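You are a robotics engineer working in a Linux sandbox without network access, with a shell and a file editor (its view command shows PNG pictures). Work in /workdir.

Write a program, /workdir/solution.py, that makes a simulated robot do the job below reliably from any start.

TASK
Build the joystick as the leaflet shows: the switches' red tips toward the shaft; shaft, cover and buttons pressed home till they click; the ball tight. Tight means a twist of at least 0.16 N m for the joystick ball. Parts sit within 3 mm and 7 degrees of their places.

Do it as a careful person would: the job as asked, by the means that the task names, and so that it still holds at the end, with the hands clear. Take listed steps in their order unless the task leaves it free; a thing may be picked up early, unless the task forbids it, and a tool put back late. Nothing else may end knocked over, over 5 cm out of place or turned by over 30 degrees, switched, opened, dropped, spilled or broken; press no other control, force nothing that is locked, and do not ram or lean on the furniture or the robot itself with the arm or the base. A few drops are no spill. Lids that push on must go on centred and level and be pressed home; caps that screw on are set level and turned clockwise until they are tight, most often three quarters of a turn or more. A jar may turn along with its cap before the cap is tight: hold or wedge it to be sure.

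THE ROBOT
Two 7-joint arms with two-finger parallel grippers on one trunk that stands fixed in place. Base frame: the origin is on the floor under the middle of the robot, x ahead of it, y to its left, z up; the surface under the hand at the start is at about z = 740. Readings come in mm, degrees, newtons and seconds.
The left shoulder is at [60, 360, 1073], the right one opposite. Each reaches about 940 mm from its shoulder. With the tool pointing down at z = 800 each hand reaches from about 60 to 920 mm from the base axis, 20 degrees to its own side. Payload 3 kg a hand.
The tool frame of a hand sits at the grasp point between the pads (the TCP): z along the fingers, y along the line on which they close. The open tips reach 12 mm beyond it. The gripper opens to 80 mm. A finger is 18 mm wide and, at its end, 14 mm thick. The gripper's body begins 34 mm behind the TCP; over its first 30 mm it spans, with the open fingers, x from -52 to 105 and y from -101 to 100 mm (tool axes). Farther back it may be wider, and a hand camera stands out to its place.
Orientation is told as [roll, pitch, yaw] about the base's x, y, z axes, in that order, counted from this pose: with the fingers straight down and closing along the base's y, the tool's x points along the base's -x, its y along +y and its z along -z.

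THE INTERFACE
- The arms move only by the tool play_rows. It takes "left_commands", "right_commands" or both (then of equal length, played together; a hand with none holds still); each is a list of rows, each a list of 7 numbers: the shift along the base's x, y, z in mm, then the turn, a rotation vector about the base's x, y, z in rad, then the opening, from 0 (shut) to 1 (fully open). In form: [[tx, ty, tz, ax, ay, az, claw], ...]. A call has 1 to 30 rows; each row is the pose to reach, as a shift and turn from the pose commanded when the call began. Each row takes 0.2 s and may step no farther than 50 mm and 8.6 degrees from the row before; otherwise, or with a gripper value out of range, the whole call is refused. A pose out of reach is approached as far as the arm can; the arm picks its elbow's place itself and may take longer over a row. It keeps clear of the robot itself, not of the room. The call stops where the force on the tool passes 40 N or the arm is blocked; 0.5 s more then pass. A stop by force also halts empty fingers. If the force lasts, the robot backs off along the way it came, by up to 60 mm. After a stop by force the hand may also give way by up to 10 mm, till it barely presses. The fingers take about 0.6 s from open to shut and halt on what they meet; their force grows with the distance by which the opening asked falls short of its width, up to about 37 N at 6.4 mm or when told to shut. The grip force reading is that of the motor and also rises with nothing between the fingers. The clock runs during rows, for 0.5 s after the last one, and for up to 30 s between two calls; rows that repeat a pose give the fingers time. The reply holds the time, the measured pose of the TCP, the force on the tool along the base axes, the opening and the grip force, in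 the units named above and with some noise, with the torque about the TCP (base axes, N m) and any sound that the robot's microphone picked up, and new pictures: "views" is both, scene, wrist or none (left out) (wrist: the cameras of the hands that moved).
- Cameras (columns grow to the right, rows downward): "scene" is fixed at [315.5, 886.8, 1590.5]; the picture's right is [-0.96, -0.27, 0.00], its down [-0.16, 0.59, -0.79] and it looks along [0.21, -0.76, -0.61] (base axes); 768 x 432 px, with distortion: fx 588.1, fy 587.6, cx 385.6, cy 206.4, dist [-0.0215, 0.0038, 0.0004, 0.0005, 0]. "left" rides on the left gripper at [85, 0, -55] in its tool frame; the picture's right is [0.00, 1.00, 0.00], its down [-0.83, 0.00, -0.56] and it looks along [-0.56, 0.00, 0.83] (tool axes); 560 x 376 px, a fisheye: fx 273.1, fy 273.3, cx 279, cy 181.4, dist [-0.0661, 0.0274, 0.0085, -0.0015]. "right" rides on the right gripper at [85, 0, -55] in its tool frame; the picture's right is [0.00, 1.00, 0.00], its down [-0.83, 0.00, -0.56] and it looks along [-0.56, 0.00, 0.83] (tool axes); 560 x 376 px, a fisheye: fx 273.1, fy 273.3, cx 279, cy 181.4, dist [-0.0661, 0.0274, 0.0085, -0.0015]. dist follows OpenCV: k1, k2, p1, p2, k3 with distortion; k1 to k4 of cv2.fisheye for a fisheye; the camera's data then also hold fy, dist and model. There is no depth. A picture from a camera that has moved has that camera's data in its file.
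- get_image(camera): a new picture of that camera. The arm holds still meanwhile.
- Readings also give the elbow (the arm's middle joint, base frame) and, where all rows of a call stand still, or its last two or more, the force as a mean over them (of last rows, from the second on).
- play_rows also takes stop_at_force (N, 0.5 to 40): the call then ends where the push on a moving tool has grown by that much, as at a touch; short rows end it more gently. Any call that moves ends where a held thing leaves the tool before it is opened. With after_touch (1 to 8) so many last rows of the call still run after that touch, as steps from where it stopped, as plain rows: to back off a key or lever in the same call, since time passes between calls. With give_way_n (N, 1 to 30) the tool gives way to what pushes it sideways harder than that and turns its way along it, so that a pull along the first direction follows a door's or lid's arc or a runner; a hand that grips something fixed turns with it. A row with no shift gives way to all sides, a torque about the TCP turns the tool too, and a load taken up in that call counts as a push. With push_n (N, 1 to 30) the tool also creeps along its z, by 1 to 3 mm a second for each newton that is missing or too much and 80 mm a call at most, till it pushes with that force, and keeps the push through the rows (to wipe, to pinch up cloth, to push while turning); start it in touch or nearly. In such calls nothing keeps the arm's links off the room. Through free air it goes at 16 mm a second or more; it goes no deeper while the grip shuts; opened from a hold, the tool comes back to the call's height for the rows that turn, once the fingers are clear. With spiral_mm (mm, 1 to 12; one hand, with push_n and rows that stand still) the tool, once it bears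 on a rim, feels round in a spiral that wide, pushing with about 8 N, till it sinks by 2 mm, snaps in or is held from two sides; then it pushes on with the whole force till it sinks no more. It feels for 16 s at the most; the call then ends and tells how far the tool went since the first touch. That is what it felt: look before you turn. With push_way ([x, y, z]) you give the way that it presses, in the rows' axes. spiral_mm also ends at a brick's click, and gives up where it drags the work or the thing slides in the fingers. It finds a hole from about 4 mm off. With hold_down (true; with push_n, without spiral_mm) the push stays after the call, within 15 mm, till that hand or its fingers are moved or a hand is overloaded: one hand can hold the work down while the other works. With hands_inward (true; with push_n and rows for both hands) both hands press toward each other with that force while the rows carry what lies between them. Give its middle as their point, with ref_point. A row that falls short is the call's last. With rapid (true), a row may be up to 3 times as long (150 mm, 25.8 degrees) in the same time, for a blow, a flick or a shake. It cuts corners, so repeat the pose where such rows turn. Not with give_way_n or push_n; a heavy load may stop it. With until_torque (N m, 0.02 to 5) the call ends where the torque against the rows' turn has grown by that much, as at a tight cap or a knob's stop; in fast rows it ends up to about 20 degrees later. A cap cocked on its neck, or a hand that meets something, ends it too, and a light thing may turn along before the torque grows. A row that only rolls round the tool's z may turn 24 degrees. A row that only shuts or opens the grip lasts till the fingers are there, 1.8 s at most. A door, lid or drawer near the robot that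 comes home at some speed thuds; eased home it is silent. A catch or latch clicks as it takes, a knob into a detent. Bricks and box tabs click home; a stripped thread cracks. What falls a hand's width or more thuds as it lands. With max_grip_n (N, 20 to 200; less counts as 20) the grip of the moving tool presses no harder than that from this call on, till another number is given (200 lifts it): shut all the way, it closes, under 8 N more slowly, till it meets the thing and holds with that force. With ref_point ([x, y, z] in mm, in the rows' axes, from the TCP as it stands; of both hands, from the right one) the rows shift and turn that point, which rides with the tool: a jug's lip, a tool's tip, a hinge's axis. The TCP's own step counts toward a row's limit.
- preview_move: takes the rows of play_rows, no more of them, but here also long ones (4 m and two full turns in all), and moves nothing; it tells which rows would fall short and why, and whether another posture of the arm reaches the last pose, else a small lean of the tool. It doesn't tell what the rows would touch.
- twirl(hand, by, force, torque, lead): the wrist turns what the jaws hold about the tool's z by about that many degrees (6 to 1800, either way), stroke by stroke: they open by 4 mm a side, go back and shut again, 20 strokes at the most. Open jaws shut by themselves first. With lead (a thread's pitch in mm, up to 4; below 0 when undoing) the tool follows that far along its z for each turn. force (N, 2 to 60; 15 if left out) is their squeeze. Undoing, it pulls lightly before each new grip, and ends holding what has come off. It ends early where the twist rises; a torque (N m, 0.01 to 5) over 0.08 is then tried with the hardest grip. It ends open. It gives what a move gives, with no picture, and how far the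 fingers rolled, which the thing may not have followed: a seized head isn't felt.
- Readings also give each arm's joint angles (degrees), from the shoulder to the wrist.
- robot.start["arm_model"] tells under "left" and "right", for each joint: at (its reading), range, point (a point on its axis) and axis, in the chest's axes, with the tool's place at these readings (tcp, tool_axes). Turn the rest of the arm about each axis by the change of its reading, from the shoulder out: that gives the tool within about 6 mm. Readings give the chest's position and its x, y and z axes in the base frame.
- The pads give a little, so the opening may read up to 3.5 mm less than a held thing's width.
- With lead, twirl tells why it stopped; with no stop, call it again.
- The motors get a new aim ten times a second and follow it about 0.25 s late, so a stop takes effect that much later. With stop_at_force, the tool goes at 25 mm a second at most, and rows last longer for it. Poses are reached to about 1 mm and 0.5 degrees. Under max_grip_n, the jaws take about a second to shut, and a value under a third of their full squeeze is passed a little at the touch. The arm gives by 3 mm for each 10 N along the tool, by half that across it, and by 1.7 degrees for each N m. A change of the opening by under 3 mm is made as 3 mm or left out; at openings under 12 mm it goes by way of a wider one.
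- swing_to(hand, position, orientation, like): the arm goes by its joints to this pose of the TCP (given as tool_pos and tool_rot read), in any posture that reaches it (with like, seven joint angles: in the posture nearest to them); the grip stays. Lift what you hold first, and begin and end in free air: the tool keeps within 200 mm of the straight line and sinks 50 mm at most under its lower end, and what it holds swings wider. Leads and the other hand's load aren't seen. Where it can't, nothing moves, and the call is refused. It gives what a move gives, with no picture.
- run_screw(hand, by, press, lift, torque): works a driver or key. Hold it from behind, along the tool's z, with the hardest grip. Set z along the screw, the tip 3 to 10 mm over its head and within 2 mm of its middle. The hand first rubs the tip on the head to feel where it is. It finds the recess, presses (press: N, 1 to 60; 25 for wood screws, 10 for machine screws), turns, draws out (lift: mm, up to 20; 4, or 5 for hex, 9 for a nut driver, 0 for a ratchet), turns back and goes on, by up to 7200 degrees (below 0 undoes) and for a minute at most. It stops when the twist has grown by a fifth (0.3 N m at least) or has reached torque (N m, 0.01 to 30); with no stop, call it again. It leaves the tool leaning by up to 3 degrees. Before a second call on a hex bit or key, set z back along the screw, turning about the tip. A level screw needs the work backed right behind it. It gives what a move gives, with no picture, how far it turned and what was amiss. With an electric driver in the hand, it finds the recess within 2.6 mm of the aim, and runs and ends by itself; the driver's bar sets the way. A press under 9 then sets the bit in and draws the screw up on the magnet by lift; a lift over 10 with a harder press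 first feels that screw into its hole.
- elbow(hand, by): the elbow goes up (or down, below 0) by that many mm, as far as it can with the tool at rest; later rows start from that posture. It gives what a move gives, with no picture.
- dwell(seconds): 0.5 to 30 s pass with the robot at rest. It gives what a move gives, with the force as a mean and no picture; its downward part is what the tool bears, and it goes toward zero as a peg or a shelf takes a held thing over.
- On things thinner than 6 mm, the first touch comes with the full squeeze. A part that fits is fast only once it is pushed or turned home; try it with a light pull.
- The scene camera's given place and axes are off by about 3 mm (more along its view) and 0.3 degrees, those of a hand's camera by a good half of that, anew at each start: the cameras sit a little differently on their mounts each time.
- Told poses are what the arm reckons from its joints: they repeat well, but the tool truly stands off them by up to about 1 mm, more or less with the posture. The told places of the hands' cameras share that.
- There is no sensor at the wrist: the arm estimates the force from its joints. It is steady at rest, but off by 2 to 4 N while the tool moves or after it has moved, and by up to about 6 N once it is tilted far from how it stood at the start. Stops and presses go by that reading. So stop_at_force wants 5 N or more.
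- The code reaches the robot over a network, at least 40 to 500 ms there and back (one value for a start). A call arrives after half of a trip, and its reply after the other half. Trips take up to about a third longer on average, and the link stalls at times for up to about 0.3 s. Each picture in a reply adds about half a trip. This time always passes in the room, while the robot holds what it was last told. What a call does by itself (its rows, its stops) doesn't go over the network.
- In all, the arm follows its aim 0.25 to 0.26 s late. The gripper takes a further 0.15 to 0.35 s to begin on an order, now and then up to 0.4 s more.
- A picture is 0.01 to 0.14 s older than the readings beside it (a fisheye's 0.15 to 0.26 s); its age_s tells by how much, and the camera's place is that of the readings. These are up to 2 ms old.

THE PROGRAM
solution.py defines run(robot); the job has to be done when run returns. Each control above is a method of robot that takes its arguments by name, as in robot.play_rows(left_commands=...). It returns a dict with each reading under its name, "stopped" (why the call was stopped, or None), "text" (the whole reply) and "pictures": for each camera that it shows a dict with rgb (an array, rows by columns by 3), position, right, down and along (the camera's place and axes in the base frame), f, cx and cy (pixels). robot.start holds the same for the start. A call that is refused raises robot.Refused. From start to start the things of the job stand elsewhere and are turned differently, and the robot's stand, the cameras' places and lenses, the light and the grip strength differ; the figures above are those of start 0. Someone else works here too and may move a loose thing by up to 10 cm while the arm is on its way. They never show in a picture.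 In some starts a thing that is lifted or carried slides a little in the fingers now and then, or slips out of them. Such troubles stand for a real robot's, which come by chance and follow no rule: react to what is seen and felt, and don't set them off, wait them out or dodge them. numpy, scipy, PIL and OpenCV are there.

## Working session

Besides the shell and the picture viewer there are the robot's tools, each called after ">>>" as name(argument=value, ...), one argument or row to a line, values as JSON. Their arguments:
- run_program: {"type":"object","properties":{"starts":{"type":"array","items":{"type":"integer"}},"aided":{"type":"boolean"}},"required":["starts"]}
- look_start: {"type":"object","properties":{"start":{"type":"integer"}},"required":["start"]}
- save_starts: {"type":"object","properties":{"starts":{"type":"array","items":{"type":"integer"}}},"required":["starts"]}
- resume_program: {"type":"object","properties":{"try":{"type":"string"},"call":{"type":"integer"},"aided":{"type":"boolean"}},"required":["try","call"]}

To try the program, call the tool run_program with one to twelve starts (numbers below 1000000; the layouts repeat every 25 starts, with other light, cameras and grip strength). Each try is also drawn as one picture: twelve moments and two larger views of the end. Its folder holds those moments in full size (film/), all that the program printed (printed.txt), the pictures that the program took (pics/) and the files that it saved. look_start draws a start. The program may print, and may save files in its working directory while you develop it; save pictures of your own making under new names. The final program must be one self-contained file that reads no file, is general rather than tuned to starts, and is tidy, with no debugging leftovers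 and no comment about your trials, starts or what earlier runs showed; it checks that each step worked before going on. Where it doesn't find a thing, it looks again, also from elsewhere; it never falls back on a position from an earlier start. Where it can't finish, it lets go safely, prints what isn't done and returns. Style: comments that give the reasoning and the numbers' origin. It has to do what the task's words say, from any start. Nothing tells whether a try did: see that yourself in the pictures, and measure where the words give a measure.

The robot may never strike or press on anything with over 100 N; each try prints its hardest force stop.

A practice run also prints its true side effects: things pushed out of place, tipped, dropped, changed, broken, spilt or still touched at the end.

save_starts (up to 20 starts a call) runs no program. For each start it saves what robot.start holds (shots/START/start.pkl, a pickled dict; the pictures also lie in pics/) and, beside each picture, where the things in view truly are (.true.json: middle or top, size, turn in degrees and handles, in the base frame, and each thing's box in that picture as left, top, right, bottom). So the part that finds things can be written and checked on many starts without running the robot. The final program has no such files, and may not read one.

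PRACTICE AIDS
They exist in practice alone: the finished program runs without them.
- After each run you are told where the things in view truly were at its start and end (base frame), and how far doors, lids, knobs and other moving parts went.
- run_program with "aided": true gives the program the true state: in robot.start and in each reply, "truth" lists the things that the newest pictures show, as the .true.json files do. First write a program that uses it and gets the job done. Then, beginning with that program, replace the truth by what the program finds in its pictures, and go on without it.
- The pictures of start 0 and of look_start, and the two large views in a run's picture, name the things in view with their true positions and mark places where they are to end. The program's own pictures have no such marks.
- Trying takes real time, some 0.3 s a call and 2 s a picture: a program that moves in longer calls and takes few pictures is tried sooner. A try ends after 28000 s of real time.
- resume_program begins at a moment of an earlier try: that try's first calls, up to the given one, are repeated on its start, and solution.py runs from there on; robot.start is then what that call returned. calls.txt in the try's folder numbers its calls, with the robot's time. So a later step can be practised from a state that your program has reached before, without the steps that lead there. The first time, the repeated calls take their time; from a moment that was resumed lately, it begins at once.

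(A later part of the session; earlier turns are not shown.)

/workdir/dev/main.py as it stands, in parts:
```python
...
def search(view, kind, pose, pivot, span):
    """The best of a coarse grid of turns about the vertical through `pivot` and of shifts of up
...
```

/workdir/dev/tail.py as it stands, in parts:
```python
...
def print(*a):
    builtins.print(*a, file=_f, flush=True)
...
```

>>> run_program(
  starts=[2,4,6,8,11,12,16,17,18,19,21,22],
  aided=true,
)

```text
start 2: the program ran to its end; ended at 757 s after 411 calls; force stops 0; side effects: none; picture: runs/023_start2/film.png
truly, at the start (base frame, mm): micro switch middle [583.0, -178.0, 745.0], turned -65.0 degrees; micro switch middle [542.0, -406.0, 745.0], turned 89.0 degrees; micro switch middle [556.0, -6.0, 745.0], turned 140.0 degrees; micro switch middle [506.0, -84.0, 745.0], turned -4.0 degrees; centring bush middle [657.0, 29.0, 747.0], turned 108.0 degrees; dust washer middle [639.0, -326.0, 752.0], turned -97.0 degrees; shaft sleeve middle [564.0, -355.0, 746.0], turned -15.0 degrees; joystick shaft middle [646.0, -263.0, 777.0], turned -97.0 degrees; joystick cover middle [729.0, 123.0, 763.0], turned -170.0 degrees; fire button middle [502.0, 127.0, 754.0], turned -66.0 degrees; fire button middle [531.0, -138.0, 754.0], turned 114.0 degrees; joystick ball middle [575.0, -257.0, 756.0], turned -15.0 degrees; parts block middle [643.0, -294.0, 745.0], turned -97.0 degrees; joystick base middle [680.0, -130.0, 750.0], turned -90.0 degrees; blue adapter middle [650.0, 275.0, 748.0], turned -98.0 degrees; white kit box right front ear middle [560.0, 352.0, 741.0], turned to -0.0 degrees (shut 90.0, open 0.0)
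truly, at the end (base frame, mm): micro switch middle [655.0, -106.0, 760.0], turned -90.0 degrees; micro switch middle [680.0, -80.0, 760.0], turned -180.0 degrees; micro switch middle [680.0, -131.0, 760.0], turned 0.0 degrees; micro switch middle [705.0, -106.0, 760.0], turned 90.0 degrees; centring bush middle [680.0, -106.0, 773.0], turned 77.0 degrees; dust washer middle [639.0, -326.0, 752.0], turned -97.0 degrees; shaft sleeve middle [564.0, -355.0, 746.0], turned -15.0 degrees; joystick shaft middle [680.0, -106.0, 788.0], turned 0.0 degrees; joystick cover middle [729.0, 123.0, 763.0], turned -170.0 degrees; fire button middle [502.0, 127.0, 754.0], turned -66.0 degrees; fire button middle [531.0, -138.0, 754.0], turned 114.0 degrees; joystick ball middle [575.0, -257.0, 756.0], turned -15.0 degrees; joystick base middle [680.0, -130.0, 750.0], turned -90.0 degrees; leaflet middle [982.0, -113.0, 873.0], turned -94.0 degrees; screw tin middle [745.0, 275.0, 750.0], turned -70.0 degrees; blue adapter middle [650.0, 275.0, 748.0], turned -98.0 degrees
truly, parts that move: white kit box right front ear turns from 90 (shut) to 0 (open) degrees: -0 at the start, -0 to -0 on the way, -0 at the end; white kit box inner wall turns from 90 (shut) to 0 (open) degrees: 0 at the start, 0 to 0 on the way, 0 at the end; white kit box wall top turns from 90 (shut) to 0 (open) degrees: -0 at the start, -0 to -0 on the way, -0 at the end; white kit box right side turns from 90 (shut) to 0 (open) degrees: 0 at the start, 0 to 0 on the way, 0 at the end; white kit box right back ear turns from 90 (shut) to 0 (open) degrees: 0 at the start, 0 to 0 on the way, 0 at the end
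Stopped: the cover could not be fitted. Not done: cover, button 1, button 2, washer, sleeve, ball
clock 757 real 1303 cpu 153

start 4: the program ran to its end; ended at 617 s after 372 calls; force stops 0; side effects: stick cover is still touched; picture: runs/023_start4/film.png
truly, at the start (base frame, mm): micro switch middle [582.0, -174.0, 745.0], turned -47.0 degrees; micro switch middle [540.0, -76.0, 745.0], turned 116.0 degrees; micro switch middle [809.0, -383.0, 745.0], turned 120.0 degrees; micro switch middle [585.0, -251.0, 745.0], turned -137.0 degrees; centring bush middle [553.0, -308.0, 747.0], turned 143.0 degrees; dust washer middle [629.0, -470.0, 752.0], turned -113.0 degrees; shaft sleeve middle [524.0, -432.0, 746.0], turned 165.0 degrees; joystick shaft middle [653.0, -412.0, 777.0], turned -113.0 degrees; joystick cover middle [727.0, 2.0, 763.0], turned -90.0 degrees; fire button middle [495.0, 39.0, 754.0], turned -5.0 degrees; fire button middle [488.0, -54.0, 754.0], turned -138.0 degrees; joystick ball middle [506.0, -148.0, 756.0], turned -139.0 degrees; blue adapter middle [650.0, 175.0, 748.0], turned -98.0 degrees; joystick base middle [680.0, -230.0, 750.0], turned -90.0 degrees; screw tin middle [745.0, 175.0, 750.0], turned -70.0 degrees; white kit box right front ear middle [560.0, 252.0, 741.0], turned to -0.0 degrees (shut 90.0, open 0.0)
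truly, at the end (base frame, mm): micro switch middle [699.0, -207.0, 760.0], turned 89.0 degrees; micro switch middle [675.0, -181.0, 760.0], turned 179.0 degrees; micro switch middle [649.0, -206.0, 760.0], turned -91.0 degrees; micro switch middle [674.0, -232.0, 760.0], turned -1.0 degrees; centring bush middle [674.0, -207.0, 773.0], turned -140.0 degrees; dust washer middle [629.0, -470.0, 752.0], turned -113.0 degrees; shaft sleeve middle [524.0, -432.0, 746.0], turned 165.0 degrees; joystick shaft middle [674.0, -206.0, 788.0], turned -1.0 degrees; joystick cover middle [721.0, -232.0, 851.0], turned -91.0 degrees; fire button middle [495.0, 39.0, 754.0], turned -5.0 degrees; fire button middle [488.0, -54.0, 754.0], turned -138.0 degrees; joystick ball middle [506.0, -148.0, 756.0], turned -139.0 degrees; joystick base middle [674.0, -230.0, 750.0], turned -91.0 degrees; leaflet middle [964.0, -154.0, 873.0], turned -91.0 degrees; parts block middle [641.0, -441.0, 745.0], turned -113.0 degrees; white kit box inner wall middle [513.0, 360.0, 741.0], turned to 0.0 degrees (shut 90.0, open 0.0)
truly, parts that move: white kit box right front ear turns from 90 (shut) to 0 (open) degrees: -0 at the start, -0 to -0 on the way, -0 at the end; white kit box inner wall turns from 90 (shut) to 0 (open) degrees: 0 at the start, 0 to 0 on the way, 0 at the end; white kit box wall top turns from 90 (shut) to 0 (open) degrees: -0 at the start, -0 to -0 on the way, -0 at the end; white kit box front wall turns from 90 (shut) to 0 (open) degrees: -0 at the start, -0 to -0 on the way, -0 at the end; white kit box left front ear turns from 90 (shut) to 0 (open) degrees: -0 at the start, -0 to -0 on the way, -0 at the end; white kit box right side turns from 90 (shut) to 0 (open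) degrees: 0 at the start, 0 to 0 on the way, 0 at the end; white kit box right back ear turns from 90 (shut) to 0 (open) degrees: 0 at the start, 0 to 0 on the way, 0 at the end
Stopped: the cover does not go in. Not done: cover, button 1, button 2, washer, sleeve, ball
clock 616 real 1119 cpu 63

start 6: the program ran to its end; ended at 1004 s after 508 calls; force stops 0; side effects: none; picture: runs/023_start6/film.png
truly, at the start (base frame, mm): micro switch middle [417.0, -83.0, 745.0], turned -117.0 degrees; micro switch middle [526.0, -281.0, 745.0], turned -54.0 degrees; micro switch middle [766.0, -305.0, 745.0], turned 173.0 degrees; micro switch middle [714.0, -340.0, 745.0], turned -67.0 degrees; centring bush middle [791.0, -201.0, 747.0], turned 1.0 degrees; dust washer middle [638.0, -447.0, 752.0], turned -74.0 degrees; shaft sleeve middle [499.0, -228.0, 746.0], turned 25.0 degrees; joystick shaft middle [621.0, -386.0, 777.0], turned -74.0 degrees; joystick cover middle [560.0, 36.0, 763.0], turned 94.0 degrees; fire button middle [440.0, 30.0, 754.0], turned 134.0 degrees; fire button middle [483.0, -432.0, 754.0], turned 51.0 degrees; joystick ball middle [681.0, -87.0, 756.0], turned -1.0 degrees; blue adapter middle [600.0, 175.0, 748.0], turned -98.0 degrees; screw tin middle [695.0, 175.0, 750.0], turned -70.0 degrees; white kit box right front ear middle [510.0, 252.0, 741.0], turned to -0.0 degrees (shut 90.0, open 0.0); white kit box right side middle [608.0, 252.0, 741.0], turned to 0.0 degrees (shut 90.0, open 0.0)
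truly, at the end (base frame, mm): micro switch middle [656.0, -207.0, 760.0], turned 89.0 degrees; micro switch middle [630.0, -231.0, 760.0], turned -2.0 degrees; micro switch middle [631.0, -181.0, 760.0], turned 178.0 degrees; micro switch middle [605.0, -205.0, 760.0], turned -92.0 degrees; centring bush middle [630.0, -206.0, 773.0], turned -1.0 degrees; dust washer middle [631.0, -206.0, 796.0], turned 35.0 degrees; shaft sleeve middle [630.0, -206.0, 804.0], turned -22.0 degrees; joystick shaft middle [630.0, -206.0, 788.0], turned -1.0 degrees; joystick cover middle [630.0, -230.0, 772.0], turned -92.0 degrees; fire button middle [649.0, -273.0, 781.0], turned 103.0 degrees; fire button middle [607.0, -271.0, 781.0], turned 64.0 degrees; joystick ball middle [630.0, -206.0, 827.0], turned -16.0 degrees; joystick base middle [630.0, -230.0, 750.0], turned -92.0 degrees; parts block middle [630.0, -417.0, 745.0], turned -74.0 degrees; white kit box inner wall middle [463.0, 360.0, 741.0], turned to 0.0 degrees (shut 90.0, open 0.0); white kit box wall top middle [488.0, 360.0, 741.0], turned to -0.0 degrees (shut 90.0, open 0.0)
truly, parts that move: white kit box right front ear turns from 90 (shut) to 0 (open) degrees: -0 at the start, -0 to -0 on the way, -0 at the end; white kit box right side turns from 90 (shut) to 0 (open) degrees: 0 at the start, 0 to 0 on the way, 0 at the end; white kit box inner wall turns from 90 (shut) to 0 (open) degrees: 0 at the start, 0 to 0 on the way, 0 at the end; white kit box wall top turns from 90 (shut) to 0 (open) degrees: -0 at the start, -0 to -0 on the way, -0 at the end; white kit box front wall turns from 90 (shut) to 0 (open) degrees: -0 at the start, -0 to -0 on the way, -0 at the end; white kit box left front ear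 turns from 90 (shut) to 0 (open) degrees: -0 at the start, -0 to -0 on the way, -0 at the end
The joystick is built.
clock 1004 real 1649 cpu 56

start 8: the program ran to its end; ended at 827 s after 411 calls; force stops 0; side effects: none; picture: runs/023_start8/film.png
truly, at the start (base frame, mm): micro switch middle [646.0, -295.0, 745.0], turned 118.0 degrees; micro switch middle [454.0, -183.0, 745.0], turned -57.0 degrees; micro switch middle [778.0, -397.0, 745.0], turned 151.0 degrees; micro switch middle [468.0, -471.0, 745.0], turned 1.0 degrees; centring bush middle [503.0, -387.0, 747.0], turned -26.0 degrees; dust washer middle [582.0, -416.0, 752.0], turned -103.0 degrees; shaft sleeve middle [710.0, -383.0, 746.0], turned -17.0 degrees; joystick shaft middle [596.0, -355.0, 777.0], turned -103.0 degrees; joystick cover middle [700.0, 11.0, 763.0], turned -165.0 degrees; fire button middle [502.0, 84.0, 754.0], turned -149.0 degrees; fire button middle [473.0, -6.0, 754.0], turned 2.0 degrees; joystick ball middle [518.0, -89.0, 756.0], turned 50.0 degrees; joystick base middle [630.0, -180.0, 750.0], turned -90.0 degrees; parts block middle [589.0, -385.0, 745.0], turned -103.0 degrees; blue adapter middle [600.0, 225.0, 748.0], turned -98.0 degrees; screw tin middle [695.0, 225.0, 750.0], turned -70.0 degrees
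truly, at the end (base frame, mm): micro switch middle [605.0, -155.0, 760.0], turned -92.0 degrees; micro switch middle [655.0, -157.0, 760.0], turned 88.0 degrees; micro switch middle [631.0, -131.0, 760.0], turned 178.0 degrees; micro switch middle [629.0, -182.0, 760.0], turned -2.0 degrees; centring bush middle [631.0, -156.0, 773.0], turned -14.0 degrees; dust washer middle [630.0, -156.0, 796.0], turned 26.0 degrees; shaft sleeve middle [630.0, -157.0, 804.0], turned -64.0 degrees; joystick shaft middle [630.0, -156.0, 788.0], turned -2.0 degrees; joystick cover middle [629.0, -180.0, 772.0], turned -92.0 degrees; fire button middle [649.0, -223.0, 781.0], turned 179.0 degrees; fire button middle [607.0, -221.0, 781.0], turned -30.0 degrees; joystick ball middle [630.0, -156.0, 827.0], turned 32.0 degrees; joystick base middle [629.0, -180.0, 750.0], turned -92.0 degrees; parts block middle [589.0, -385.0, 745.0], turned -103.0 degrees; white kit box inner wall middle [463.0, 410.0, 741.0], turned to 0.0 degrees (shut 90.0, open 0.0); white kit box wall top middle [487.0, 410.0, 741.0], turned to -0.0 degrees (shut 90.0, open 0.0)
truly, parts that move: white kit box inner wall turns from 90 (shut) to 0 (open) degrees: 0 at the start, 0 to 0 on the way, 0 at the end; white kit box wall top turns from 90 (shut) to 0 (open) degrees: -0 at the start, -0 to -0 on the way, -0 at the end; white kit box front wall turns from 90 (shut) to 0 (open) degrees: -0 at the start, -0 to -0 on the way, -0 at the end; white kit box right front ear turns from 90 (shut) to 0 (open) degrees: -0 at the start, -0 to -0 on the way, -0 at the end; white kit box right side turns from 90 (shut) to 0 (open) degrees: 0 at the start, 0 to 0 on the way, 0 at the end
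The joystick is built.
clock 827 real 1432 cpu 47

start 11: the program ran to its end; ended at 923 s after 438 calls; force stops 0; side effects: none; picture: runs/023_start11/film.png
truly, at the start (base frame, mm): micro switch middle [820.0, -343.0, 745.0], turned -102.0 degrees; micro switch middle [571.0, -100.0, 745.0], turned 158.0 degrees; micro switch middle [661.0, -503.0, 745.0], turned -109.0 degrees; micro switch middle [640.0, -395.0, 745.0], turned -152.0 degrees; centring bush middle [754.0, -99.0, 747.0], turned 93.0 degrees; dust washer middle [731.0, -427.0, 752.0], turned -74.0 degrees; shaft sleeve middle [556.0, -274.0, 746.0], turned 160.0 degrees; joystick shaft middle [713.0, -367.0, 777.0], turned -74.0 degrees; joystick cover middle [624.0, 22.0, 763.0], turned 122.0 degrees; fire button middle [498.0, 62.0, 754.0], turned 164.0 degrees; fire button middle [586.0, -228.0, 754.0], turned -180.0 degrees; joystick ball middle [502.0, -162.0, 756.0], turned 66.0 degrees; blue adapter middle [650.0, 175.0, 748.0], turned -98.0 degrees; screw tin middle [745.0, 175.0, 750.0], turned -70.0 degrees; joystick base middle [680.0, -230.0, 750.0], turned -90.0 degrees; parts block middle [722.0, -397.0, 745.0], turned -74.0 degrees
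truly, at the end (base frame, mm): micro switch middle [681.0, -180.0, 760.0], turned 178.0 degrees; micro switch middle [705.0, -206.0, 760.0], turned 88.0 degrees; micro switch middle [679.0, -230.0, 760.0], turned -2.0 degrees; micro switch middle [655.0, -204.0, 760.0], turned -92.0 degrees; centring bush middle [680.0, -205.0, 773.0], turned 88.0 degrees; dust washer middle [680.0, -205.0, 796.0], turned 13.0 degrees; shaft sleeve middle [680.0, -205.0, 804.0], turned 158.0 degrees; joystick shaft middle [680.0, -205.0, 788.0], turned -2.0 degrees; joystick cover middle [679.0, -229.0, 772.0], turned -92.0 degrees; fire button middle [699.0, -272.0, 781.0], turned 132.0 degrees; fire button middle [657.0, -270.0, 781.0], turned 179.0 degrees; joystick ball middle [680.0, -205.0, 828.0], turned 50.0 degrees; joystick base middle [679.0, -229.0, 750.0], turned -92.0 degrees; parts block middle [722.0, -397.0, 745.0], turned -74.0 degrees; white kit box inner wall middle [513.0, 360.0, 741.0], turned to 0.0 degrees (shut 90.0, open 0.0); white kit box wall top middle [537.0, 360.0, 741.0], turned to -0.0 degrees (shut 90.0, open 0.0)
truly, parts that move: white kit box inner wall turns from 90 (shut) to 0 (open) degrees: 0 at the start, 0 to 0 on the way, 0 at the end; white kit box wall top turns from 90 (shut) to 0 (open) degrees: -0 at the start, -0 to -0 on the way, -0 at the end; white kit box front wall turns from 90 (shut) to 0 (open) degrees: -0 at the start, -0 to -0 on the way, -0 at the end; white kit box right side turns from 90 (shut) to 0 (open) degrees: 0 at the start, 0 to 0 on the way, 0 at the end; white kit box right front ear turns from 90 (shut) to 0 (open) degrees: -0 at the start, -0 to -0 on the way, -0 at the end
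The joystick is built.
clock 923 real 1601 cpu 44

start 12: the program ran to its end; ended at 904 s after 467 calls; force stops 0; side effects: none; picture: runs/023_start12/film.png
truly, at the start (base frame, mm): micro switch middle [584.0, -238.0, 745.0], turned -93.0 degrees; micro switch middle [643.0, -20.0, 745.0], turned -22.0 degrees; micro switch middle [752.0, -346.0, 745.0], turned -129.0 degrees; micro switch middle [747.0, -154.0, 745.0], turned -165.0 degrees; centring bush middle [540.0, -288.0, 747.0], turned 107.0 degrees; dust washer middle [693.0, -319.0, 752.0], turned -83.0 degrees; shaft sleeve middle [536.0, -168.0, 746.0], turned 77.0 degrees; joystick shaft middle [685.0, -256.0, 777.0], turned -83.0 degrees; joystick cover middle [634.0, 92.0, 763.0], turned 88.0 degrees; fire button middle [473.0, -82.0, 754.0], turned 67.0 degrees; fire button middle [745.0, -84.0, 754.0], turned 177.0 degrees; joystick ball middle [514.0, -21.0, 756.0], turned 170.0 degrees; parts block middle [689.0, -287.0, 745.0], turned -83.0 degrees; joystick base middle [630.0, -130.0, 750.0], turned -90.0 degrees; blue adapter middle [600.0, 275.0, 748.0], turned -98.0 degrees; white kit box right front ear middle [510.0, 352.0, 741.0], turned to -0.0 degrees (shut 90.0, open 0.0)
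truly, at the end (base frame, mm): micro switch middle [605.0, -106.0, 760.0], turned -91.0 degrees; micro switch middle [630.0, -131.0, 760.0], turned -1.0 degrees; micro switch middle [655.0, -107.0, 760.0], turned 89.0 degrees; micro switch middle [630.0, -81.0, 760.0], turned 179.0 degrees; centring bush middle [630.0, -106.0, 773.0], turned 164.0 degrees; dust washer middle [630.0, -106.0, 796.0], turned 14.0 degrees; shaft sleeve middle [630.0, -106.0, 804.0], turned 76.0 degrees; joystick shaft middle [630.0, -106.0, 788.0], turned -1.0 degrees; joystick cover middle [629.0, -130.0, 772.0], turned -91.0 degrees; fire button middle [608.0, -172.0, 781.0], turned 51.0 degrees; fire button middle [650.0, -172.0, 781.0], turned 176.0 degrees; joystick ball middle [630.0, -106.0, 827.0], turned 154.0 degrees; parts block middle [689.0, -288.0, 745.0], turned -83.0 degrees; joystick base middle [629.0, -130.0, 750.0], turned -91.0 degrees; white kit box inner wall middle [463.0, 460.0, 741.0], turned to 0.0 degrees (shut 90.0, open 0.0); white kit box wall top middle [487.0, 460.0, 741.0], turned to -0.0 degrees (shut 90.0, open 0.0)
truly, parts that move: white kit box right front ear turns from 90 (shut) to 0 (open) degrees: -0 at the start, -0 to -0 on the way, -0 at the end; white kit box inner wall turns from 90 (shut) to 0 (open) degrees: 0 at the start, 0 to 0 on the way, 0 at the end; white kit box wall top turns from 90 (shut) to 0 (open) degrees: -0 at the start, -0 to -0 on the way, -0 at the end; white kit box right side turns from 90 (shut) to 0 (open) degrees: 0 at the start, 0 to 0 on the way, 0 at the end
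The joystick is built.
clock 904 real 1542 cpu 51

start 16: the program ran to its end; ended at 1086 s after 489 calls; force stops 0; side effects: none; picture: runs/023_start16/film.png
truly, at the start (base frame, mm): micro switch middle [595.0, -453.0, 745.0], turned 94.0 degrees; micro switch middle [482.0, -316.0, 745.0], turned -165.0 degrees; micro switch middle [846.0, -193.0, 745.0], turned -72.0 degrees; micro switch middle [475.0, -175.0, 745.0], turned 116.0 degrees; centring bush middle [797.0, -224.0, 747.0], turned 167.0 degrees; dust washer middle [783.0, -436.0, 752.0], turned -87.0 degrees; shaft sleeve middle [582.0, -232.0, 746.0], turned -178.0 degrees; joystick shaft middle [779.0, -374.0, 777.0], turned -87.0 degrees; joystick cover middle [778.0, -11.0, 763.0], turned -116.0 degrees; fire button middle [565.0, 28.0, 754.0], turned -37.0 degrees; fire button middle [564.0, -49.0, 754.0], turned -77.0 degrees; joystick ball middle [625.0, -20.0, 756.0], turned -55.0 degrees; blue adapter middle [650.0, 175.0, 748.0], turned -98.0 degrees; screw tin middle [745.0, 175.0, 750.0], turned -70.0 degrees; white kit box right front ear middle [560.0, 252.0, 741.0], turned to -0.0 degrees (shut 90.0, open 0.0); white kit box right side middle [658.0, 252.0, 741.0], turned to 0.0 degrees (shut 90.0, open 0.0)
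truly, at the end (base frame, mm): micro switch middle [680.0, -231.0, 760.0], turned 0.0 degrees; micro switch middle [705.0, -206.0, 760.0], turned 90.0 degrees; micro switch middle [655.0, -205.0, 760.0], turned -90.0 degrees; micro switch middle [680.0, -180.0, 760.0], turned 180.0 degrees; centring bush middle [680.0, -205.0, 773.0], turned 166.0 degrees; dust washer middle [680.0, -205.0, 796.0], turned 11.0 degrees; shaft sleeve middle [680.0, -206.0, 804.0], turned -179.0 degrees; joystick shaft middle [680.0, -205.0, 788.0], turned 0.0 degrees; joystick cover middle [680.0, -229.0, 772.0], turned -90.0 degrees; fire button middle [701.0, -271.0, 781.0], turned -68.0 degrees; fire button middle [659.0, -272.0, 781.0], turned -107.0 degrees; joystick ball middle [680.0, -205.0, 827.0], turned -70.0 degrees; joystick base middle [680.0, -229.0, 750.0], turned -90.0 degrees; parts block middle [781.0, -405.0, 745.0], turned -87.0 degrees; white kit box inner wall middle [513.0, 360.0, 741.0], turned to 0.0 degrees (shut 90.0, open 0.0); white kit box wall top middle [538.0, 360.0, 741.0], turned to -0.0 degrees (shut 90.0, open 0.0)
truly, parts that move: white kit box right front ear turns from 90 (shut) to 0 (open) degrees: -0 at the start, -0 to -0 on the way, -0 at the end; white kit box right side turns from 90 (shut) to 0 (open) degrees: 0 at the start, 0 to 0 on the way, 0 at the end; white kit box inner wall turns from 90 (shut) to 0 (open) degrees: 0 at the start, 0 to 0 on the way, 0 at the end; white kit box wall top turns from 90 (shut) to 0 (open) degrees: -0 at the start, -0 to -0 on the way, -0 at the end; white kit box front wall turns from 90 (shut) to 0 (open) degrees: -0 at the start, -0 to -0 on the way, -0 at the end; white kit box left front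 ear turns from 90 (shut) to 0 (open) degrees: -0 at the start, -0 to -0 on the way, -0 at the end; white kit box right back ear turns from 90 (shut) to 0 (open) degrees: 0 at the start, 0 to 0 on the way, 0 at the end; white kit box right lid wing turns from 90 (shut) to 0 (open) degrees: 0 at the start, 0 to 0 on the way, 0 at the end
The joystick is built.
clock 1086 real 1752 cpu 65

start 17: the program ran to its end; ended at 989 s after 483 calls; force stops 0; side effects: none; picture: runs/023_start17/film.png
truly, at the start (base frame, mm): micro switch middle [640.0, -14.0, 745.0], turned -79.0 degrees; micro switch middle [617.0, -264.0, 745.0], turned -4.0 degrees; micro switch middle [518.0, 15.0, 745.0], turned 163.0 degrees; micro switch middle [598.0, -401.0, 745.0], turned 134.0 degrees; centring bush middle [821.0, -141.0, 747.0], turned 131.0 degrees; dust washer middle [786.0, -323.0, 752.0], turned -104.0 degrees; shaft sleeve middle [608.0, -143.0, 746.0], turned 52.0 degrees; joystick shaft middle [801.0, -261.0, 777.0], turned -104.0 degrees; joystick cover middle [839.0, 88.0, 763.0], turned 43.0 degrees; fire button middle [836.0, -88.0, 754.0], turned 20.0 degrees; fire button middle [702.0, 59.0, 754.0], turned 163.0 degrees; joystick ball middle [631.0, -96.0, 756.0], turned 98.0 degrees; joystick base middle [730.0, -130.0, 750.0], turned -90.0 degrees; blue adapter middle [700.0, 275.0, 748.0], turned -98.0 degrees; parts block middle [793.0, -292.0, 745.0], turned -104.0 degrees; white kit box right front ear middle [610.0, 352.0, 741.0], turned to -0.0 degrees (shut 90.0, open 0.0)
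truly, at the end (base frame, mm): micro switch middle [730.0, -132.0, 760.0], turned -1.0 degrees; micro switch middle [756.0, -106.0, 760.0], turned 89.0 degrees; micro switch middle [705.0, -106.0, 760.0], turned -91.0 degrees; micro switch middle [731.0, -81.0, 760.0], turned 180.0 degrees; centring bush middle [731.0, -106.0, 773.0], turned 131.0 degrees; dust washer middle [730.0, -106.0, 796.0], turned 14.0 degrees; shaft sleeve middle [730.0, -106.0, 804.0], turned 51.0 degrees; joystick shaft middle [731.0, -106.0, 788.0], turned -1.0 degrees; joystick cover middle [730.0, -130.0, 772.0], turned -91.0 degrees; fire button middle [751.0, -172.0, 781.0], turned 19.0 degrees; fire button middle [709.0, -172.0, 781.0], turned 147.0 degrees; joystick ball middle [731.0, -106.0, 827.0], turned 97.0 degrees; joystick base middle [730.0, -130.0, 750.0], turned -91.0 degrees; parts block middle [793.0, -292.0, 745.0], turned -104.0 degrees; white kit box inner wall middle [563.0, 460.0, 741.0], turned to 0.0 degrees (shut 90.0, open 0.0); white kit box wall top middle [588.0, 460.0, 741.0], turned to -0.0 degrees (shut 90.0, open 0.0)
truly, parts that move: white kit box right front ear turns from 90 (shut) to 0 (open) degrees: -0 at the start, -0 to -0 on the way, -0 at the end; white kit box inner wall turns from 90 (shut) to 0 (open) degrees: 0 at the start, 0 to 0 on the way, 0 at the end; white kit box wall top turns from 90 (shut) to 0 (open) degrees: -0 at the start, -0 to -0 on the way, -0 at the end; white kit box right back ear turns from 90 (shut) to 0 (open) degrees: 0 at the start, 0 to 0 on the way, 0 at the end; white kit box right side turns from 90 (shut) to 0 (open) degrees: 0 at the start, 0 to 0 on the way, 0 at the end
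The joystick is built.
clock 989 real 1663 cpu 69

start 18: the program ran to its end; ended at 2037 s after 1040 calls; force stops 0; side effects: none; picture: runs/023_start18/film.png
truly, at the start (base frame, mm): micro switch middle [514.0, -155.0, 745.0], turned -93.0 degrees; micro switch middle [591.0, -185.0, 745.0], turned -99.0 degrees; micro switch middle [494.0, -54.0, 745.0], turned 136.0 degrees; micro switch middle [662.0, -374.0, 745.0], turned 130.0 degrees; centring bush middle [520.0, -308.0, 747.0], turned 43.0 degrees; dust washer middle [783.0, -225.0, 752.0], turned -101.0 degrees; shaft sleeve middle [811.0, -373.0, 746.0], turned 38.0 degrees; joystick shaft middle [795.0, -163.0, 777.0], turned -101.0 degrees; joystick cover middle [765.0, 128.0, 763.0], turned 94.0 degrees; fire button middle [568.0, 108.0, 754.0], turned 77.0 degrees; fire button middle [583.0, -298.0, 754.0], turned 132.0 degrees; joystick ball middle [662.0, 0.0, 756.0], turned -61.0 degrees; joystick base middle [680.0, -130.0, 750.0], turned -90.0 degrees; blue adapter middle [650.0, 275.0, 748.0], turned -98.0 degrees; screw tin middle [745.0, 275.0, 750.0], turned -70.0 degrees; parts block middle [789.0, -194.0, 745.0], turned -101.0 degrees
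truly, at the end (base frame, mm): micro switch middle [705.0, -105.0, 760.0], turned 90.0 degrees; micro switch middle [680.0, -131.0, 760.0], turned 0.0 degrees; micro switch middle [680.0, -80.0, 760.0], turned 180.0 degrees; micro switch middle [655.0, -105.0, 760.0], turned -90.0 degrees; centring bush middle [680.0, -105.0, 773.0], turned 59.0 degrees; dust washer middle [783.0, -226.0, 752.0], turned -115.0 degrees; shaft sleeve middle [785.0, -361.0, 746.0], turned 45.0 degrees; joystick shaft middle [680.0, -105.0, 788.0], turned 0.0 degrees; joystick cover middle [680.0, -129.0, 772.0], turned -90.0 degrees; fire button middle [701.0, -171.0, 781.0], turned 47.0 degrees; fire button middle [659.0, -171.0, 781.0], turned 147.0 degrees; joystick ball middle [680.0, -105.0, 828.0], turned -74.0 degrees; joystick base middle [680.0, -129.0, 750.0], turned -90.0 degrees; parts block middle [789.0, -194.0, 745.0], turned -101.0 degrees; white kit box inner wall middle [513.0, 460.0, 741.0], turned to 0.0 degrees (shut 90.0, open 0.0); white kit box wall top middle [537.0, 460.0, 741.0], turned to -0.0 degrees (shut 90.0, open 0.0)
truly, parts that move: white kit box inner wall turns from 90 (shut) to 0 (open) degrees: 0 at the start, 0 to 0 on the way, 0 at the end; white kit box wall top turns from 90 (shut) to 0 (open) degrees: -0 at the start, -0 to -0 on the way, -0 at the end; white kit box right front ear turns from 90 (shut) to 0 (open) degrees: -0 at the start, -0 to -0 on the way, -0 at the end; white kit box front wall turns from 90 (shut) to 0 (open) degrees: -0 at the start, -0 to -0 on the way, -0 at the end; white kit box right side turns from 90 (shut) to 0 (open) degrees: 0 at the start, 0 to 0 on the way, 0 at the end; white kit box right back ear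 turns from 90 (shut) to 0 (open) degrees: 0 at the start, 0 to 0 on the way, 0 at the end
The joystick is built.
clock 2037 real 2734 cpu 148

start 19: the program ran to its end; ended at 1024 s after 467 calls; force stops 0; side effects: none; picture: runs/023_start19/film.png
truly, at the start (base frame, mm): micro switch middle [614.0, 47.0, 745.0], turned 86.0 degrees; micro switch middle [817.0, -350.0, 745.0], turned 109.0 degrees; micro switch middle [633.0, -332.0, 745.0], turned -134.0 degrees; micro switch middle [626.0, -202.0, 745.0], turned -131.0 degrees; centring bush middle [533.0, -25.0, 747.0], turned -66.0 degrees; dust washer middle [857.0, -289.0, 752.0], turned -93.0 degrees; shaft sleeve middle [691.0, -372.0, 746.0], turned -113.0 degrees; joystick shaft middle [860.0, -227.0, 777.0], turned -93.0 degrees; joystick cover middle [797.0, 63.0, 763.0], turned -135.0 degrees; fire button middle [604.0, -19.0, 754.0], turned 90.0 degrees; fire button middle [631.0, 137.0, 754.0], turned -134.0 degrees; joystick ball middle [554.0, -243.0, 756.0], turned -141.0 degrees; blue adapter middle [700.0, 275.0, 748.0], turned -98.0 degrees; joystick base middle [730.0, -130.0, 750.0], turned -90.0 degrees; screw tin middle [795.0, 275.0, 750.0], turned -70.0 degrees; white kit box right front ear middle [610.0, 352.0, 741.0], turned to -0.0 degrees (shut 90.0, open 0.0)
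truly, at the end (base frame, mm): micro switch middle [702.0, -107.0, 760.0], turned -91.0 degrees; micro switch middle [728.0, -83.0, 760.0], turned 179.0 degrees; micro switch middle [753.0, -108.0, 760.0], turned 89.0 degrees; micro switch middle [727.0, -133.0, 760.0], turned -1.0 degrees; centring bush middle [728.0, -108.0, 773.0], turned -81.0 degrees; dust washer middle [728.0, -107.0, 796.0], turned 19.0 degrees; shaft sleeve middle [728.0, -108.0, 804.0], turned -84.0 degrees; joystick shaft middle [727.0, -108.0, 788.0], turned -1.0 degrees; joystick cover middle [727.0, -132.0, 772.0], turned -91.0 degrees; fire button middle [747.0, -174.0, 781.0], turned 74.0 degrees; fire button middle [705.0, -173.0, 781.0], turned -165.0 degrees; joystick ball middle [727.0, -108.0, 827.0], turned -141.0 degrees; joystick base middle [727.0, -132.0, 750.0], turned -91.0 degrees; parts block middle [858.0, -258.0, 745.0], turned -93.0 degrees; white kit box inner wall middle [563.0, 460.0, 741.0], turned to 0.0 degrees (shut 90.0, open 0.0); white kit box wall top middle [588.0, 460.0, 741.0], turned to -0.0 degrees (shut 90.0, open 0.0)
truly, parts that move: white kit box right front ear turns from 90 (shut) to 0 (open) degrees: -0 at the start, -0 to -0 on the way, -0 at the end; white kit box inner wall turns from 90 (shut) to 0 (open) degrees: 0 at the start, 0 to 0 on the way, 0 at the end; white kit box wall top turns from 90 (shut) to 0 (open) degrees: -0 at the start, -0 to -0 on the way, -0 at the end; white kit box right back ear turns from 90 (shut) to 0 (open) degrees: 0 at the start, 0 to 0 on the way, 0 at the end; white kit box right side turns from 90 (shut) to 0 (open) degrees: 0 at the start, 0 to 0 on the way, 0 at the end
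The joystick is built.
clock 1024 real 1684 cpu 44

start 21: the program ran to its end; ended at 917 s after 436 calls; force stops 0; side effects: none; picture: runs/023_start21/film.png
truly, at the start (base frame, mm): micro switch middle [544.0, -132.0, 745.0], turned -106.0 degrees; micro switch middle [494.0, -9.0, 745.0], turned -142.0 degrees; micro switch middle [583.0, -161.0, 745.0], turned 95.0 degrees; micro switch middle [629.0, -327.0, 745.0], turned -170.0 degrees; centring bush middle [563.0, -232.0, 747.0], turned 64.0 degrees; dust washer middle [729.0, -342.0, 752.0], turned -72.0 degrees; shaft sleeve middle [846.0, -320.0, 746.0], turned -103.0 degrees; joystick shaft middle [710.0, -282.0, 777.0], turned -72.0 degrees; joystick cover middle [730.0, 61.0, 763.0], turned -88.0 degrees; fire button middle [577.0, 24.0, 754.0], turned 114.0 degrees; fire button middle [819.0, -231.0, 754.0], turned -159.0 degrees; joystick ball middle [787.0, -110.0, 756.0], turned -28.0 degrees; parts block middle [720.0, -312.0, 745.0], turned -72.0 degrees
truly, at the end (base frame, mm): micro switch middle [705.0, -105.0, 760.0], turned 90.0 degrees; micro switch middle [680.0, -80.0, 760.0], turned -179.0 degrees; micro switch middle [680.0, -130.0, 760.0], turned 0.0 degrees; micro switch middle [654.0, -106.0, 760.0], turned -90.0 degrees; centring bush middle [680.0, -105.0, 773.0], turned 78.0 degrees; dust washer middle [679.0, -105.0, 796.0], turned 27.0 degrees; shaft sleeve middle [680.0, -105.0, 804.0], turned -89.0 degrees; joystick shaft middle [679.0, -105.0, 788.0], turned 0.0 degrees; joystick cover middle [680.0, -129.0, 772.0], turned -90.0 degrees; fire button middle [701.0, -171.0, 781.0], turned 98.0 degrees; fire button middle [659.0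, -171.0, 781.0], turned -144.0 degrees; joystick ball middle [679.0, -105.0, 827.0], turned -28.0 degrees; parts block middle [720.0, -312.0, 745.0], turned -72.0 degrees; joystick base middle [680.0, -129.0, 750.0], turned -90.0 degrees; white kit box inner wall middle [513.0, 460.0, 741.0], turned to 0.0 degrees (shut 90.0, open 0.0); white kit box wall top middle [537.0, 460.0, 741.0], turned to -0.0 degrees (shut 90.0, open 0.0)
truly, parts that move: white kit box inner wall turns from 90 (shut) to 0 (open) degrees: 0 at the start, 0 to 0 on the way, 0 at the end; white kit box wall top turns from 90 (shut) to 0 (open) degrees: -0 at the start, -0 to -0 on the way, -0 at the end; white kit box right front ear turns from 90 (shut) to 0 (open) degrees: -0 at the start, -0 to -0 on the way, -0 at the end; white kit box front wall turns from 90 (shut) to 0 (open) degrees: -0 at the start, -0 to -0 on the way, -0 at the end; white kit box right side turns from 90 (shut) to 0 (open) degrees: 0 at the start, 0 to 0 on the way, 0 at the end; white kit box right back ear turns from 90 (shut) to 0 (open) degrees: 0 at the start, 0 to 0 on the way, 0 at the end
The joystick is built.
clock 917 real 1586 cpu 46

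start 22: the program ran to its end; ended at 711 s after 414 calls; force stops 0; side effects: pressed on wallx- with the arm or base; picture: runs/023_start22/film.png
truly, at the start (base frame, mm): micro switch middle [575.0, 3.0, 745.0], turned -48.0 degrees; micro switch middle [809.0, -256.0, 745.0], turned -51.0 degrees; micro switch middle [613.0, 58.0, 745.0], turned 0.0 degrees; micro switch middle [876.0, -301.0, 745.0], turned 126.0 degrees; centring bush middle [524.0, -82.0, 747.0], turned 179.0 degrees; dust washer middle [783.0, -378.0, 752.0], turned -100.0 degrees; shaft sleeve middle [586.0, -384.0, 746.0], turned -78.0 degrees; joystick shaft middle [795.0, -316.0, 777.0], turned -100.0 degrees; joystick cover middle [774.0, 149.0, 763.0], turned -161.0 degrees; fire button middle [593.0, -59.0, 754.0], turned 52.0 degrees; fire button middle [715.0, -9.0, 754.0], turned -141.0 degrees; joystick ball middle [597.0, -153.0, 756.0], turned -139.0 degrees; blue adapter middle [700.0, 275.0, 748.0], turned -98.0 degrees; parts block middle [789.0, -347.0, 745.0], turned -100.0 degrees; white kit box right front ear middle [610.0, 352.0, 741.0], turned to -0.0 degrees (shut 90.0, open 0.0); white kit box right side middle [708.0, 352.0, 741.0], turned to 0.0 degrees (shut 90.0, open 0.0)
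truly, at the end (base frame, mm): micro switch middle [755.0, -105.0, 760.0], turned 90.0 degrees; micro switch middle [730.0, -80.0, 760.0], turned 179.0 degrees; micro switch middle [730.0, -131.0, 760.0], turned 0.0 degrees; micro switch middle [705.0, -106.0, 760.0], turned -91.0 degrees; centring bush middle [730.0, -105.0, 773.0], turned 164.0 degrees; dust washer middle [783.0, -378.0, 752.0], turned -100.0 degrees; shaft sleeve middle [586.0, -384.0, 746.0], turned -78.0 degrees; joystick shaft middle [730.0, -106.0, 788.0], turned 0.0 degrees; joystick cover middle [774.0, 149.0, 763.0], turned -161.0 degrees; fire button middle [593.0, -59.0, 754.0], turned 52.0 degrees; fire button middle [715.0, -9.0, 754.0], turned -141.0 degrees; joystick ball middle [597.0, -153.0, 756.0], turned -139.0 degrees; joystick base middle [730.0, -130.0, 750.0], turned -90.0 degrees; screw tin middle [795.0, 275.0, 750.0], turned -70.0 degrees; blue adapter middle [700.0, 275.0, 748.0], turned -98.0 degrees; leaflet middle [1042.0, -176.0, 873.0], turned -101.0 degrees
truly, parts that move: white kit box right front ear turns from 90 (shut) to 0 (open) degrees: -0 at the start, -0 to -0 on the way, -0 at the end; white kit box right side turns from 90 (shut) to 0 (open) degrees: 0 at the start, 0 to 0 on the way, 0 at the end; white kit box inner wall turns from 90 (shut) to 0 (open) degrees: 0 at the start, 0 to 0 on the way, 0 at the end; white kit box wall top turns from 90 (shut) to 0 (open) degrees: -0 at the start, -0 to -0 on the way, -0 at the end; white kit box front wall turns from 90 (shut) to 0 (open) degrees: -0 at the start, -0 to -0 on the way, -0 at the end
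Stopped: the cover could not be fitted. Not done: cover, button 1, button 2, washer, sleeve, ball
clock 711 real 1205 cpu 149
```

```bash
cd /workdir; cat > dev/summ.py <<'EOF'
"""compact summary of runs: per seat the number of touches, spirals, clicks, seated score, troubles"""
import sys,re
for d in sys.argv[1:]:
    out=[];cur=None
    for l in open(d+'/log.txt'):
        l=l.rstrip()
        if l.startswith('=='):
            w=l.split(); out.append('| '+w[1][:3]+(w[2] if w[2].isdigit() else ''))
        elif ' gap ' in l: out.append('%.0f'%float(l.split(',')[-1].strip(' ]')) if abs(float(l.split(',')[-1].strip(' ]')))>9 else '%.1f'%float(l.split(',')[-1].strip(' ]')))
        elif 'it sank' in l or 'spiral' in l: out.append('SP')
        elif ' pressed ' in l: out.append('p%s/%s'%(l.split(',')[-1].split(']')[0].strip()[:4],l.split()[-1]))
        elif ' seated ' in l: out.append('s'+re.search(r' s(\d\.\d\d)',l)[1][1:])
        elif ' fetch ' in l: out.append('F'+l.split()[3][0]+l.split()[4][:3])
        elif ' base ' in l and float(re.search(r' s(\d\.\d\d)',l)[1])<0.55: out.append('B'+re.search(r' s(\d\.\d\d)',l)[1][1:])
        elif ' twirl ' in l: out.append('tw'+re.search(r'rolled: ([-\d]+)',l)[1] if 'rolled' in l else l)
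        elif re.match(r' \d+ v\d+ note',l): out.append('['+l.split('note',1)[1].strip()[:60]+']')
        elif l.startswith(('   #',' ')) or l.startswith(('The joy','clock','SKIP')): continue
        else: out.append('<<'+l[:int(90)]+'>>')
    print(d[5:],' '.join(out))
EOF
python dev/summ.py runs/023_*
```

```text
023_start11 | swi1 0.3 s.81 | swi2 -0.2 s.78 | swi3 -0.3 s.87 | swi4 Frswi -0.2 s.81 | sha 2.5 p1.0/1 s.00 | bus 1.7 s.69 | cov 0.6 p-0.8/1 s.91 | but1 0.5 p-2.2/1 s.98 | but2 1.7 p-1.6/1 s.00 | was 0.8 s.64 | sle -0.5 s.83 | bal -0.3 tw720 tw720 tw720 tw2 s.42
023_start12 | swi1 -0.0 s.73 | swi2 0.2 s.71 | swi3 Frswi 3.1 3.7 -0.4 s.79 | swi4 Frswi -0.1 s.85 | sha 2.5 p1.1/1 s.92 | bus 1.6 s.57 | cov 0.9 p-0.3/1 s.88 | but1 2.2 p1.2/1 s.98 | but2 2.0 p0.9/1 s.95 | was 1.1 s.68 | sle -0.6 s.74 | bal -0.2 tw720 tw720 tw679 s.44
023_start16 | swi1 -0.3 s.85 | swi2 0.4 s.98 | swi3 0.2 s.90 | swi4 Frswi -0.5 s.81 | sha 2.5 p1.1/1 s.00 | bus 2.2 s.81 | cov <<cover: the cover slipped out of the fingers>> 0.6 p-2.2/1 s.72 | but1 1.6 p-2.1/1 s.98 | but2 0.6 p-1.7/1 s.95 | was 14 13 13 1.1 s.63 | sle 11 -1.0 s.77 | bal -0.4 tw720 tw720 tw720 tw2 s.44
023_start17 Frbut | swi1 -0.2 s.81 | swi2 0.0 s.77 | swi3 -0.4 s.69 | swi4 -0.2 s.85 | sha 2.6 p1.1/1 s.97 | bus 2.5 s.72 | cov Frcov <<cover: the right arm falls short of [821.  71. 825.]>> Frcov 0.8 p-3.5/1 s.87 | but1 2.0 p-1.7/1 s.98 | but2 1.8 p-1.3/1 s.93 | was 1.3 s.63 | sle 11 -0.9 s.72 | bal -0.2 tw720 tw720 tw720 tw2 s.38
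023_start18 | swi1 -0.1 s.69 | swi2 2.6 6.6 5.3 2.7 s.75 | swi3 -0.4 s.77 | swi4 2.1 4.0 3.1 0.1 s.77 | sha 2.2 p1.0/1 s.84 | bus <<bush: the bush slipped out of the fingers>> 2.2 s.65 | cov Frcov 0.9 p-0.6/1 s.87 | but1 2.0 p-2.0/1 s.93 | but2 1.9 p-1.7/1 s.91 | was <<washer: the fingers did not close on the washer as they should>> <<washer: the fingers did not close on the washer as they should>> <<washer: the fingers did not close on the washer as they should>> <<washer: the fingers did not close on the washer as they should>> <<washer: the fingers did not close on the washer as they should>> | sle Frsle Frsle Frsle <<sleeve: there is no way to get at the sleeve>> Frsle Frsle Frsle <<sleeve: there is no way to get at the sleeve>> Frsle Frsle Frsle <<sleeve: there is no way to get at the sleeve>> Frsle Frsle Frsle <<sleeve: there is no way to get at the sleeve>> Frsle Frsle Frsle <<sleeve: there is no way to get at the sleeve>> | bal -0.2 tw720 tw720 tw693 s.35
023_start19 | swi1 -0.1 s.87 | swi2 0.0 s.77 | swi3 0.3 s.77 | swi4 4.2 4.0 3.2 3.9 3.1 SP -0.1 s.79 | sha 2.3 p1.2/1 s.91 | bus 43 1.7 s.86 | cov Frcov 1.2 p-3.6/1 s.85 | but1 1.9 p-1.6/1 s.93 | but2 8.0 p-2.3/1 s.98 | was 15 15 15 15 SP 2.3 s.63 | sle -0.7 s.74 | bal -0.5 tw720 tw720 tw720 tw1 s.40
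023_start2 | swi1 0.1 s.88 | swi2 0.1 s.90 | swi3 -0.4 s.88 | swi4 Frswi 0.1 s.83 | sha 2.5 p1.3/1 s.89 | bus 43 1.8 s.78 | cov Frcov <<cover: the cover is no longer where it was>> Frcov <<cover: the cover is no longer where it was>> Frcov <<cover: the cover is no longer where it was>> Frcov <<cover: the cover is no longer where it was>> Frcov <<cover: the cover is no longer where it was>> <<Stopped: the cover could not be fitted. Not done: cover, button 1, button 2, washer, sleev>>
023_start21 | swi1 -0.2 s.79 | swi2 -0.3 s.71 | swi3 -0.2 s.79 | swi4 Frswi B.51 0.1 s.90 | sha 2.2 p1.0/1 s.92 | bus 1.5 s.75 | cov 1.1 p-2.3/1 s.86 | but1 2.0 p-1.4/1 s.98 | but2 1.9 p-1.9/1 s.93 | was 0.9 s.65 | sle -0.9 s.83 | bal -0.4 tw720 tw720 tw720 tw2 s.40
023_start22 | swi1 <<switch 1: the switch is no longer where it was>> -0.0 s.50 | swi2 0.0 s.52 | swi3 -0.1 s.52 | swi4 Frswi -0.3 s.64 | sha 2.4 p1.1/1 s.86 | bus 1.6 s.48 | cov Flcov <<cover: the right arm was stopped: None>> Flcov <<cover: the right arm was stopped: None>> Flcov <<cover: the right arm was stopped: None>> Flcov <<cover: the right arm was stopped: None>> Flcov <<cover: the right arm was stopped: None>> <<Stopped: the cover could not be fitted. Not done: cover, button 1, button 2, washer, sleev>>
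023_start4 | swi1 <<switch 1: the switch is no longer where it was>> 0.0 s.73 | swi2 2.2 3.9 3.0 -0.2 s.81 | swi3 0.3 s.69 | swi4 Frswi -0.1 s.71 | sha 2.4 p0.8/1 s.97 | bus 43 43 s.70 | cov 6.3 6.3 6.1 6.2 SP 6.0 6.3 6.2 6.2 6.2 SP 6.2 6.1 6.4 6.8 6.7 5.9 <<cover: the cover does not go in>> <<Stopped: the cover does not go in. Not done: cover, button 1, button 2, washer, sleeve, ba>>
023_start6 | swi1 0.1 s.81 | swi2 -0.2 s.69 | swi3 0.0 s.73 | swi4 Frswi 0.1 s.58 | sha 2.6 p1.2/1 s.94 | bus 1.8 s.61 | cov 0.8 p-0.2/1 s.88 | but1 0.6 p-2.4/1 s.95 | but2 1.8 p-2.2/1 s.93 | was <<washer: the fingers did not close on the washer as they should>> <<washer: the fingers did not close on the washer as they should>> 1.0 s.57 | sle -0.7 s.64 | bal -0.2 tw720 tw720 tw683 s.38
023_start8 | swi1 -0.0 s.75 | swi2 0.0 s.83 | swi3 0.3 s.79 | swi4 0.0 s.77 | sha 2.4 p1.3/1 s.94 | bus 2.0 s.62 | cov -0.1 p-3.6/1 s.77 | but1 1.4 p-1.6/1 s.91 | but2 1.7 p-2.3/1 s.88 | was 1.0 s.58 | sle -0.8 s.64 | bal -0.3 tw720 tw720 tw683 s.42
```

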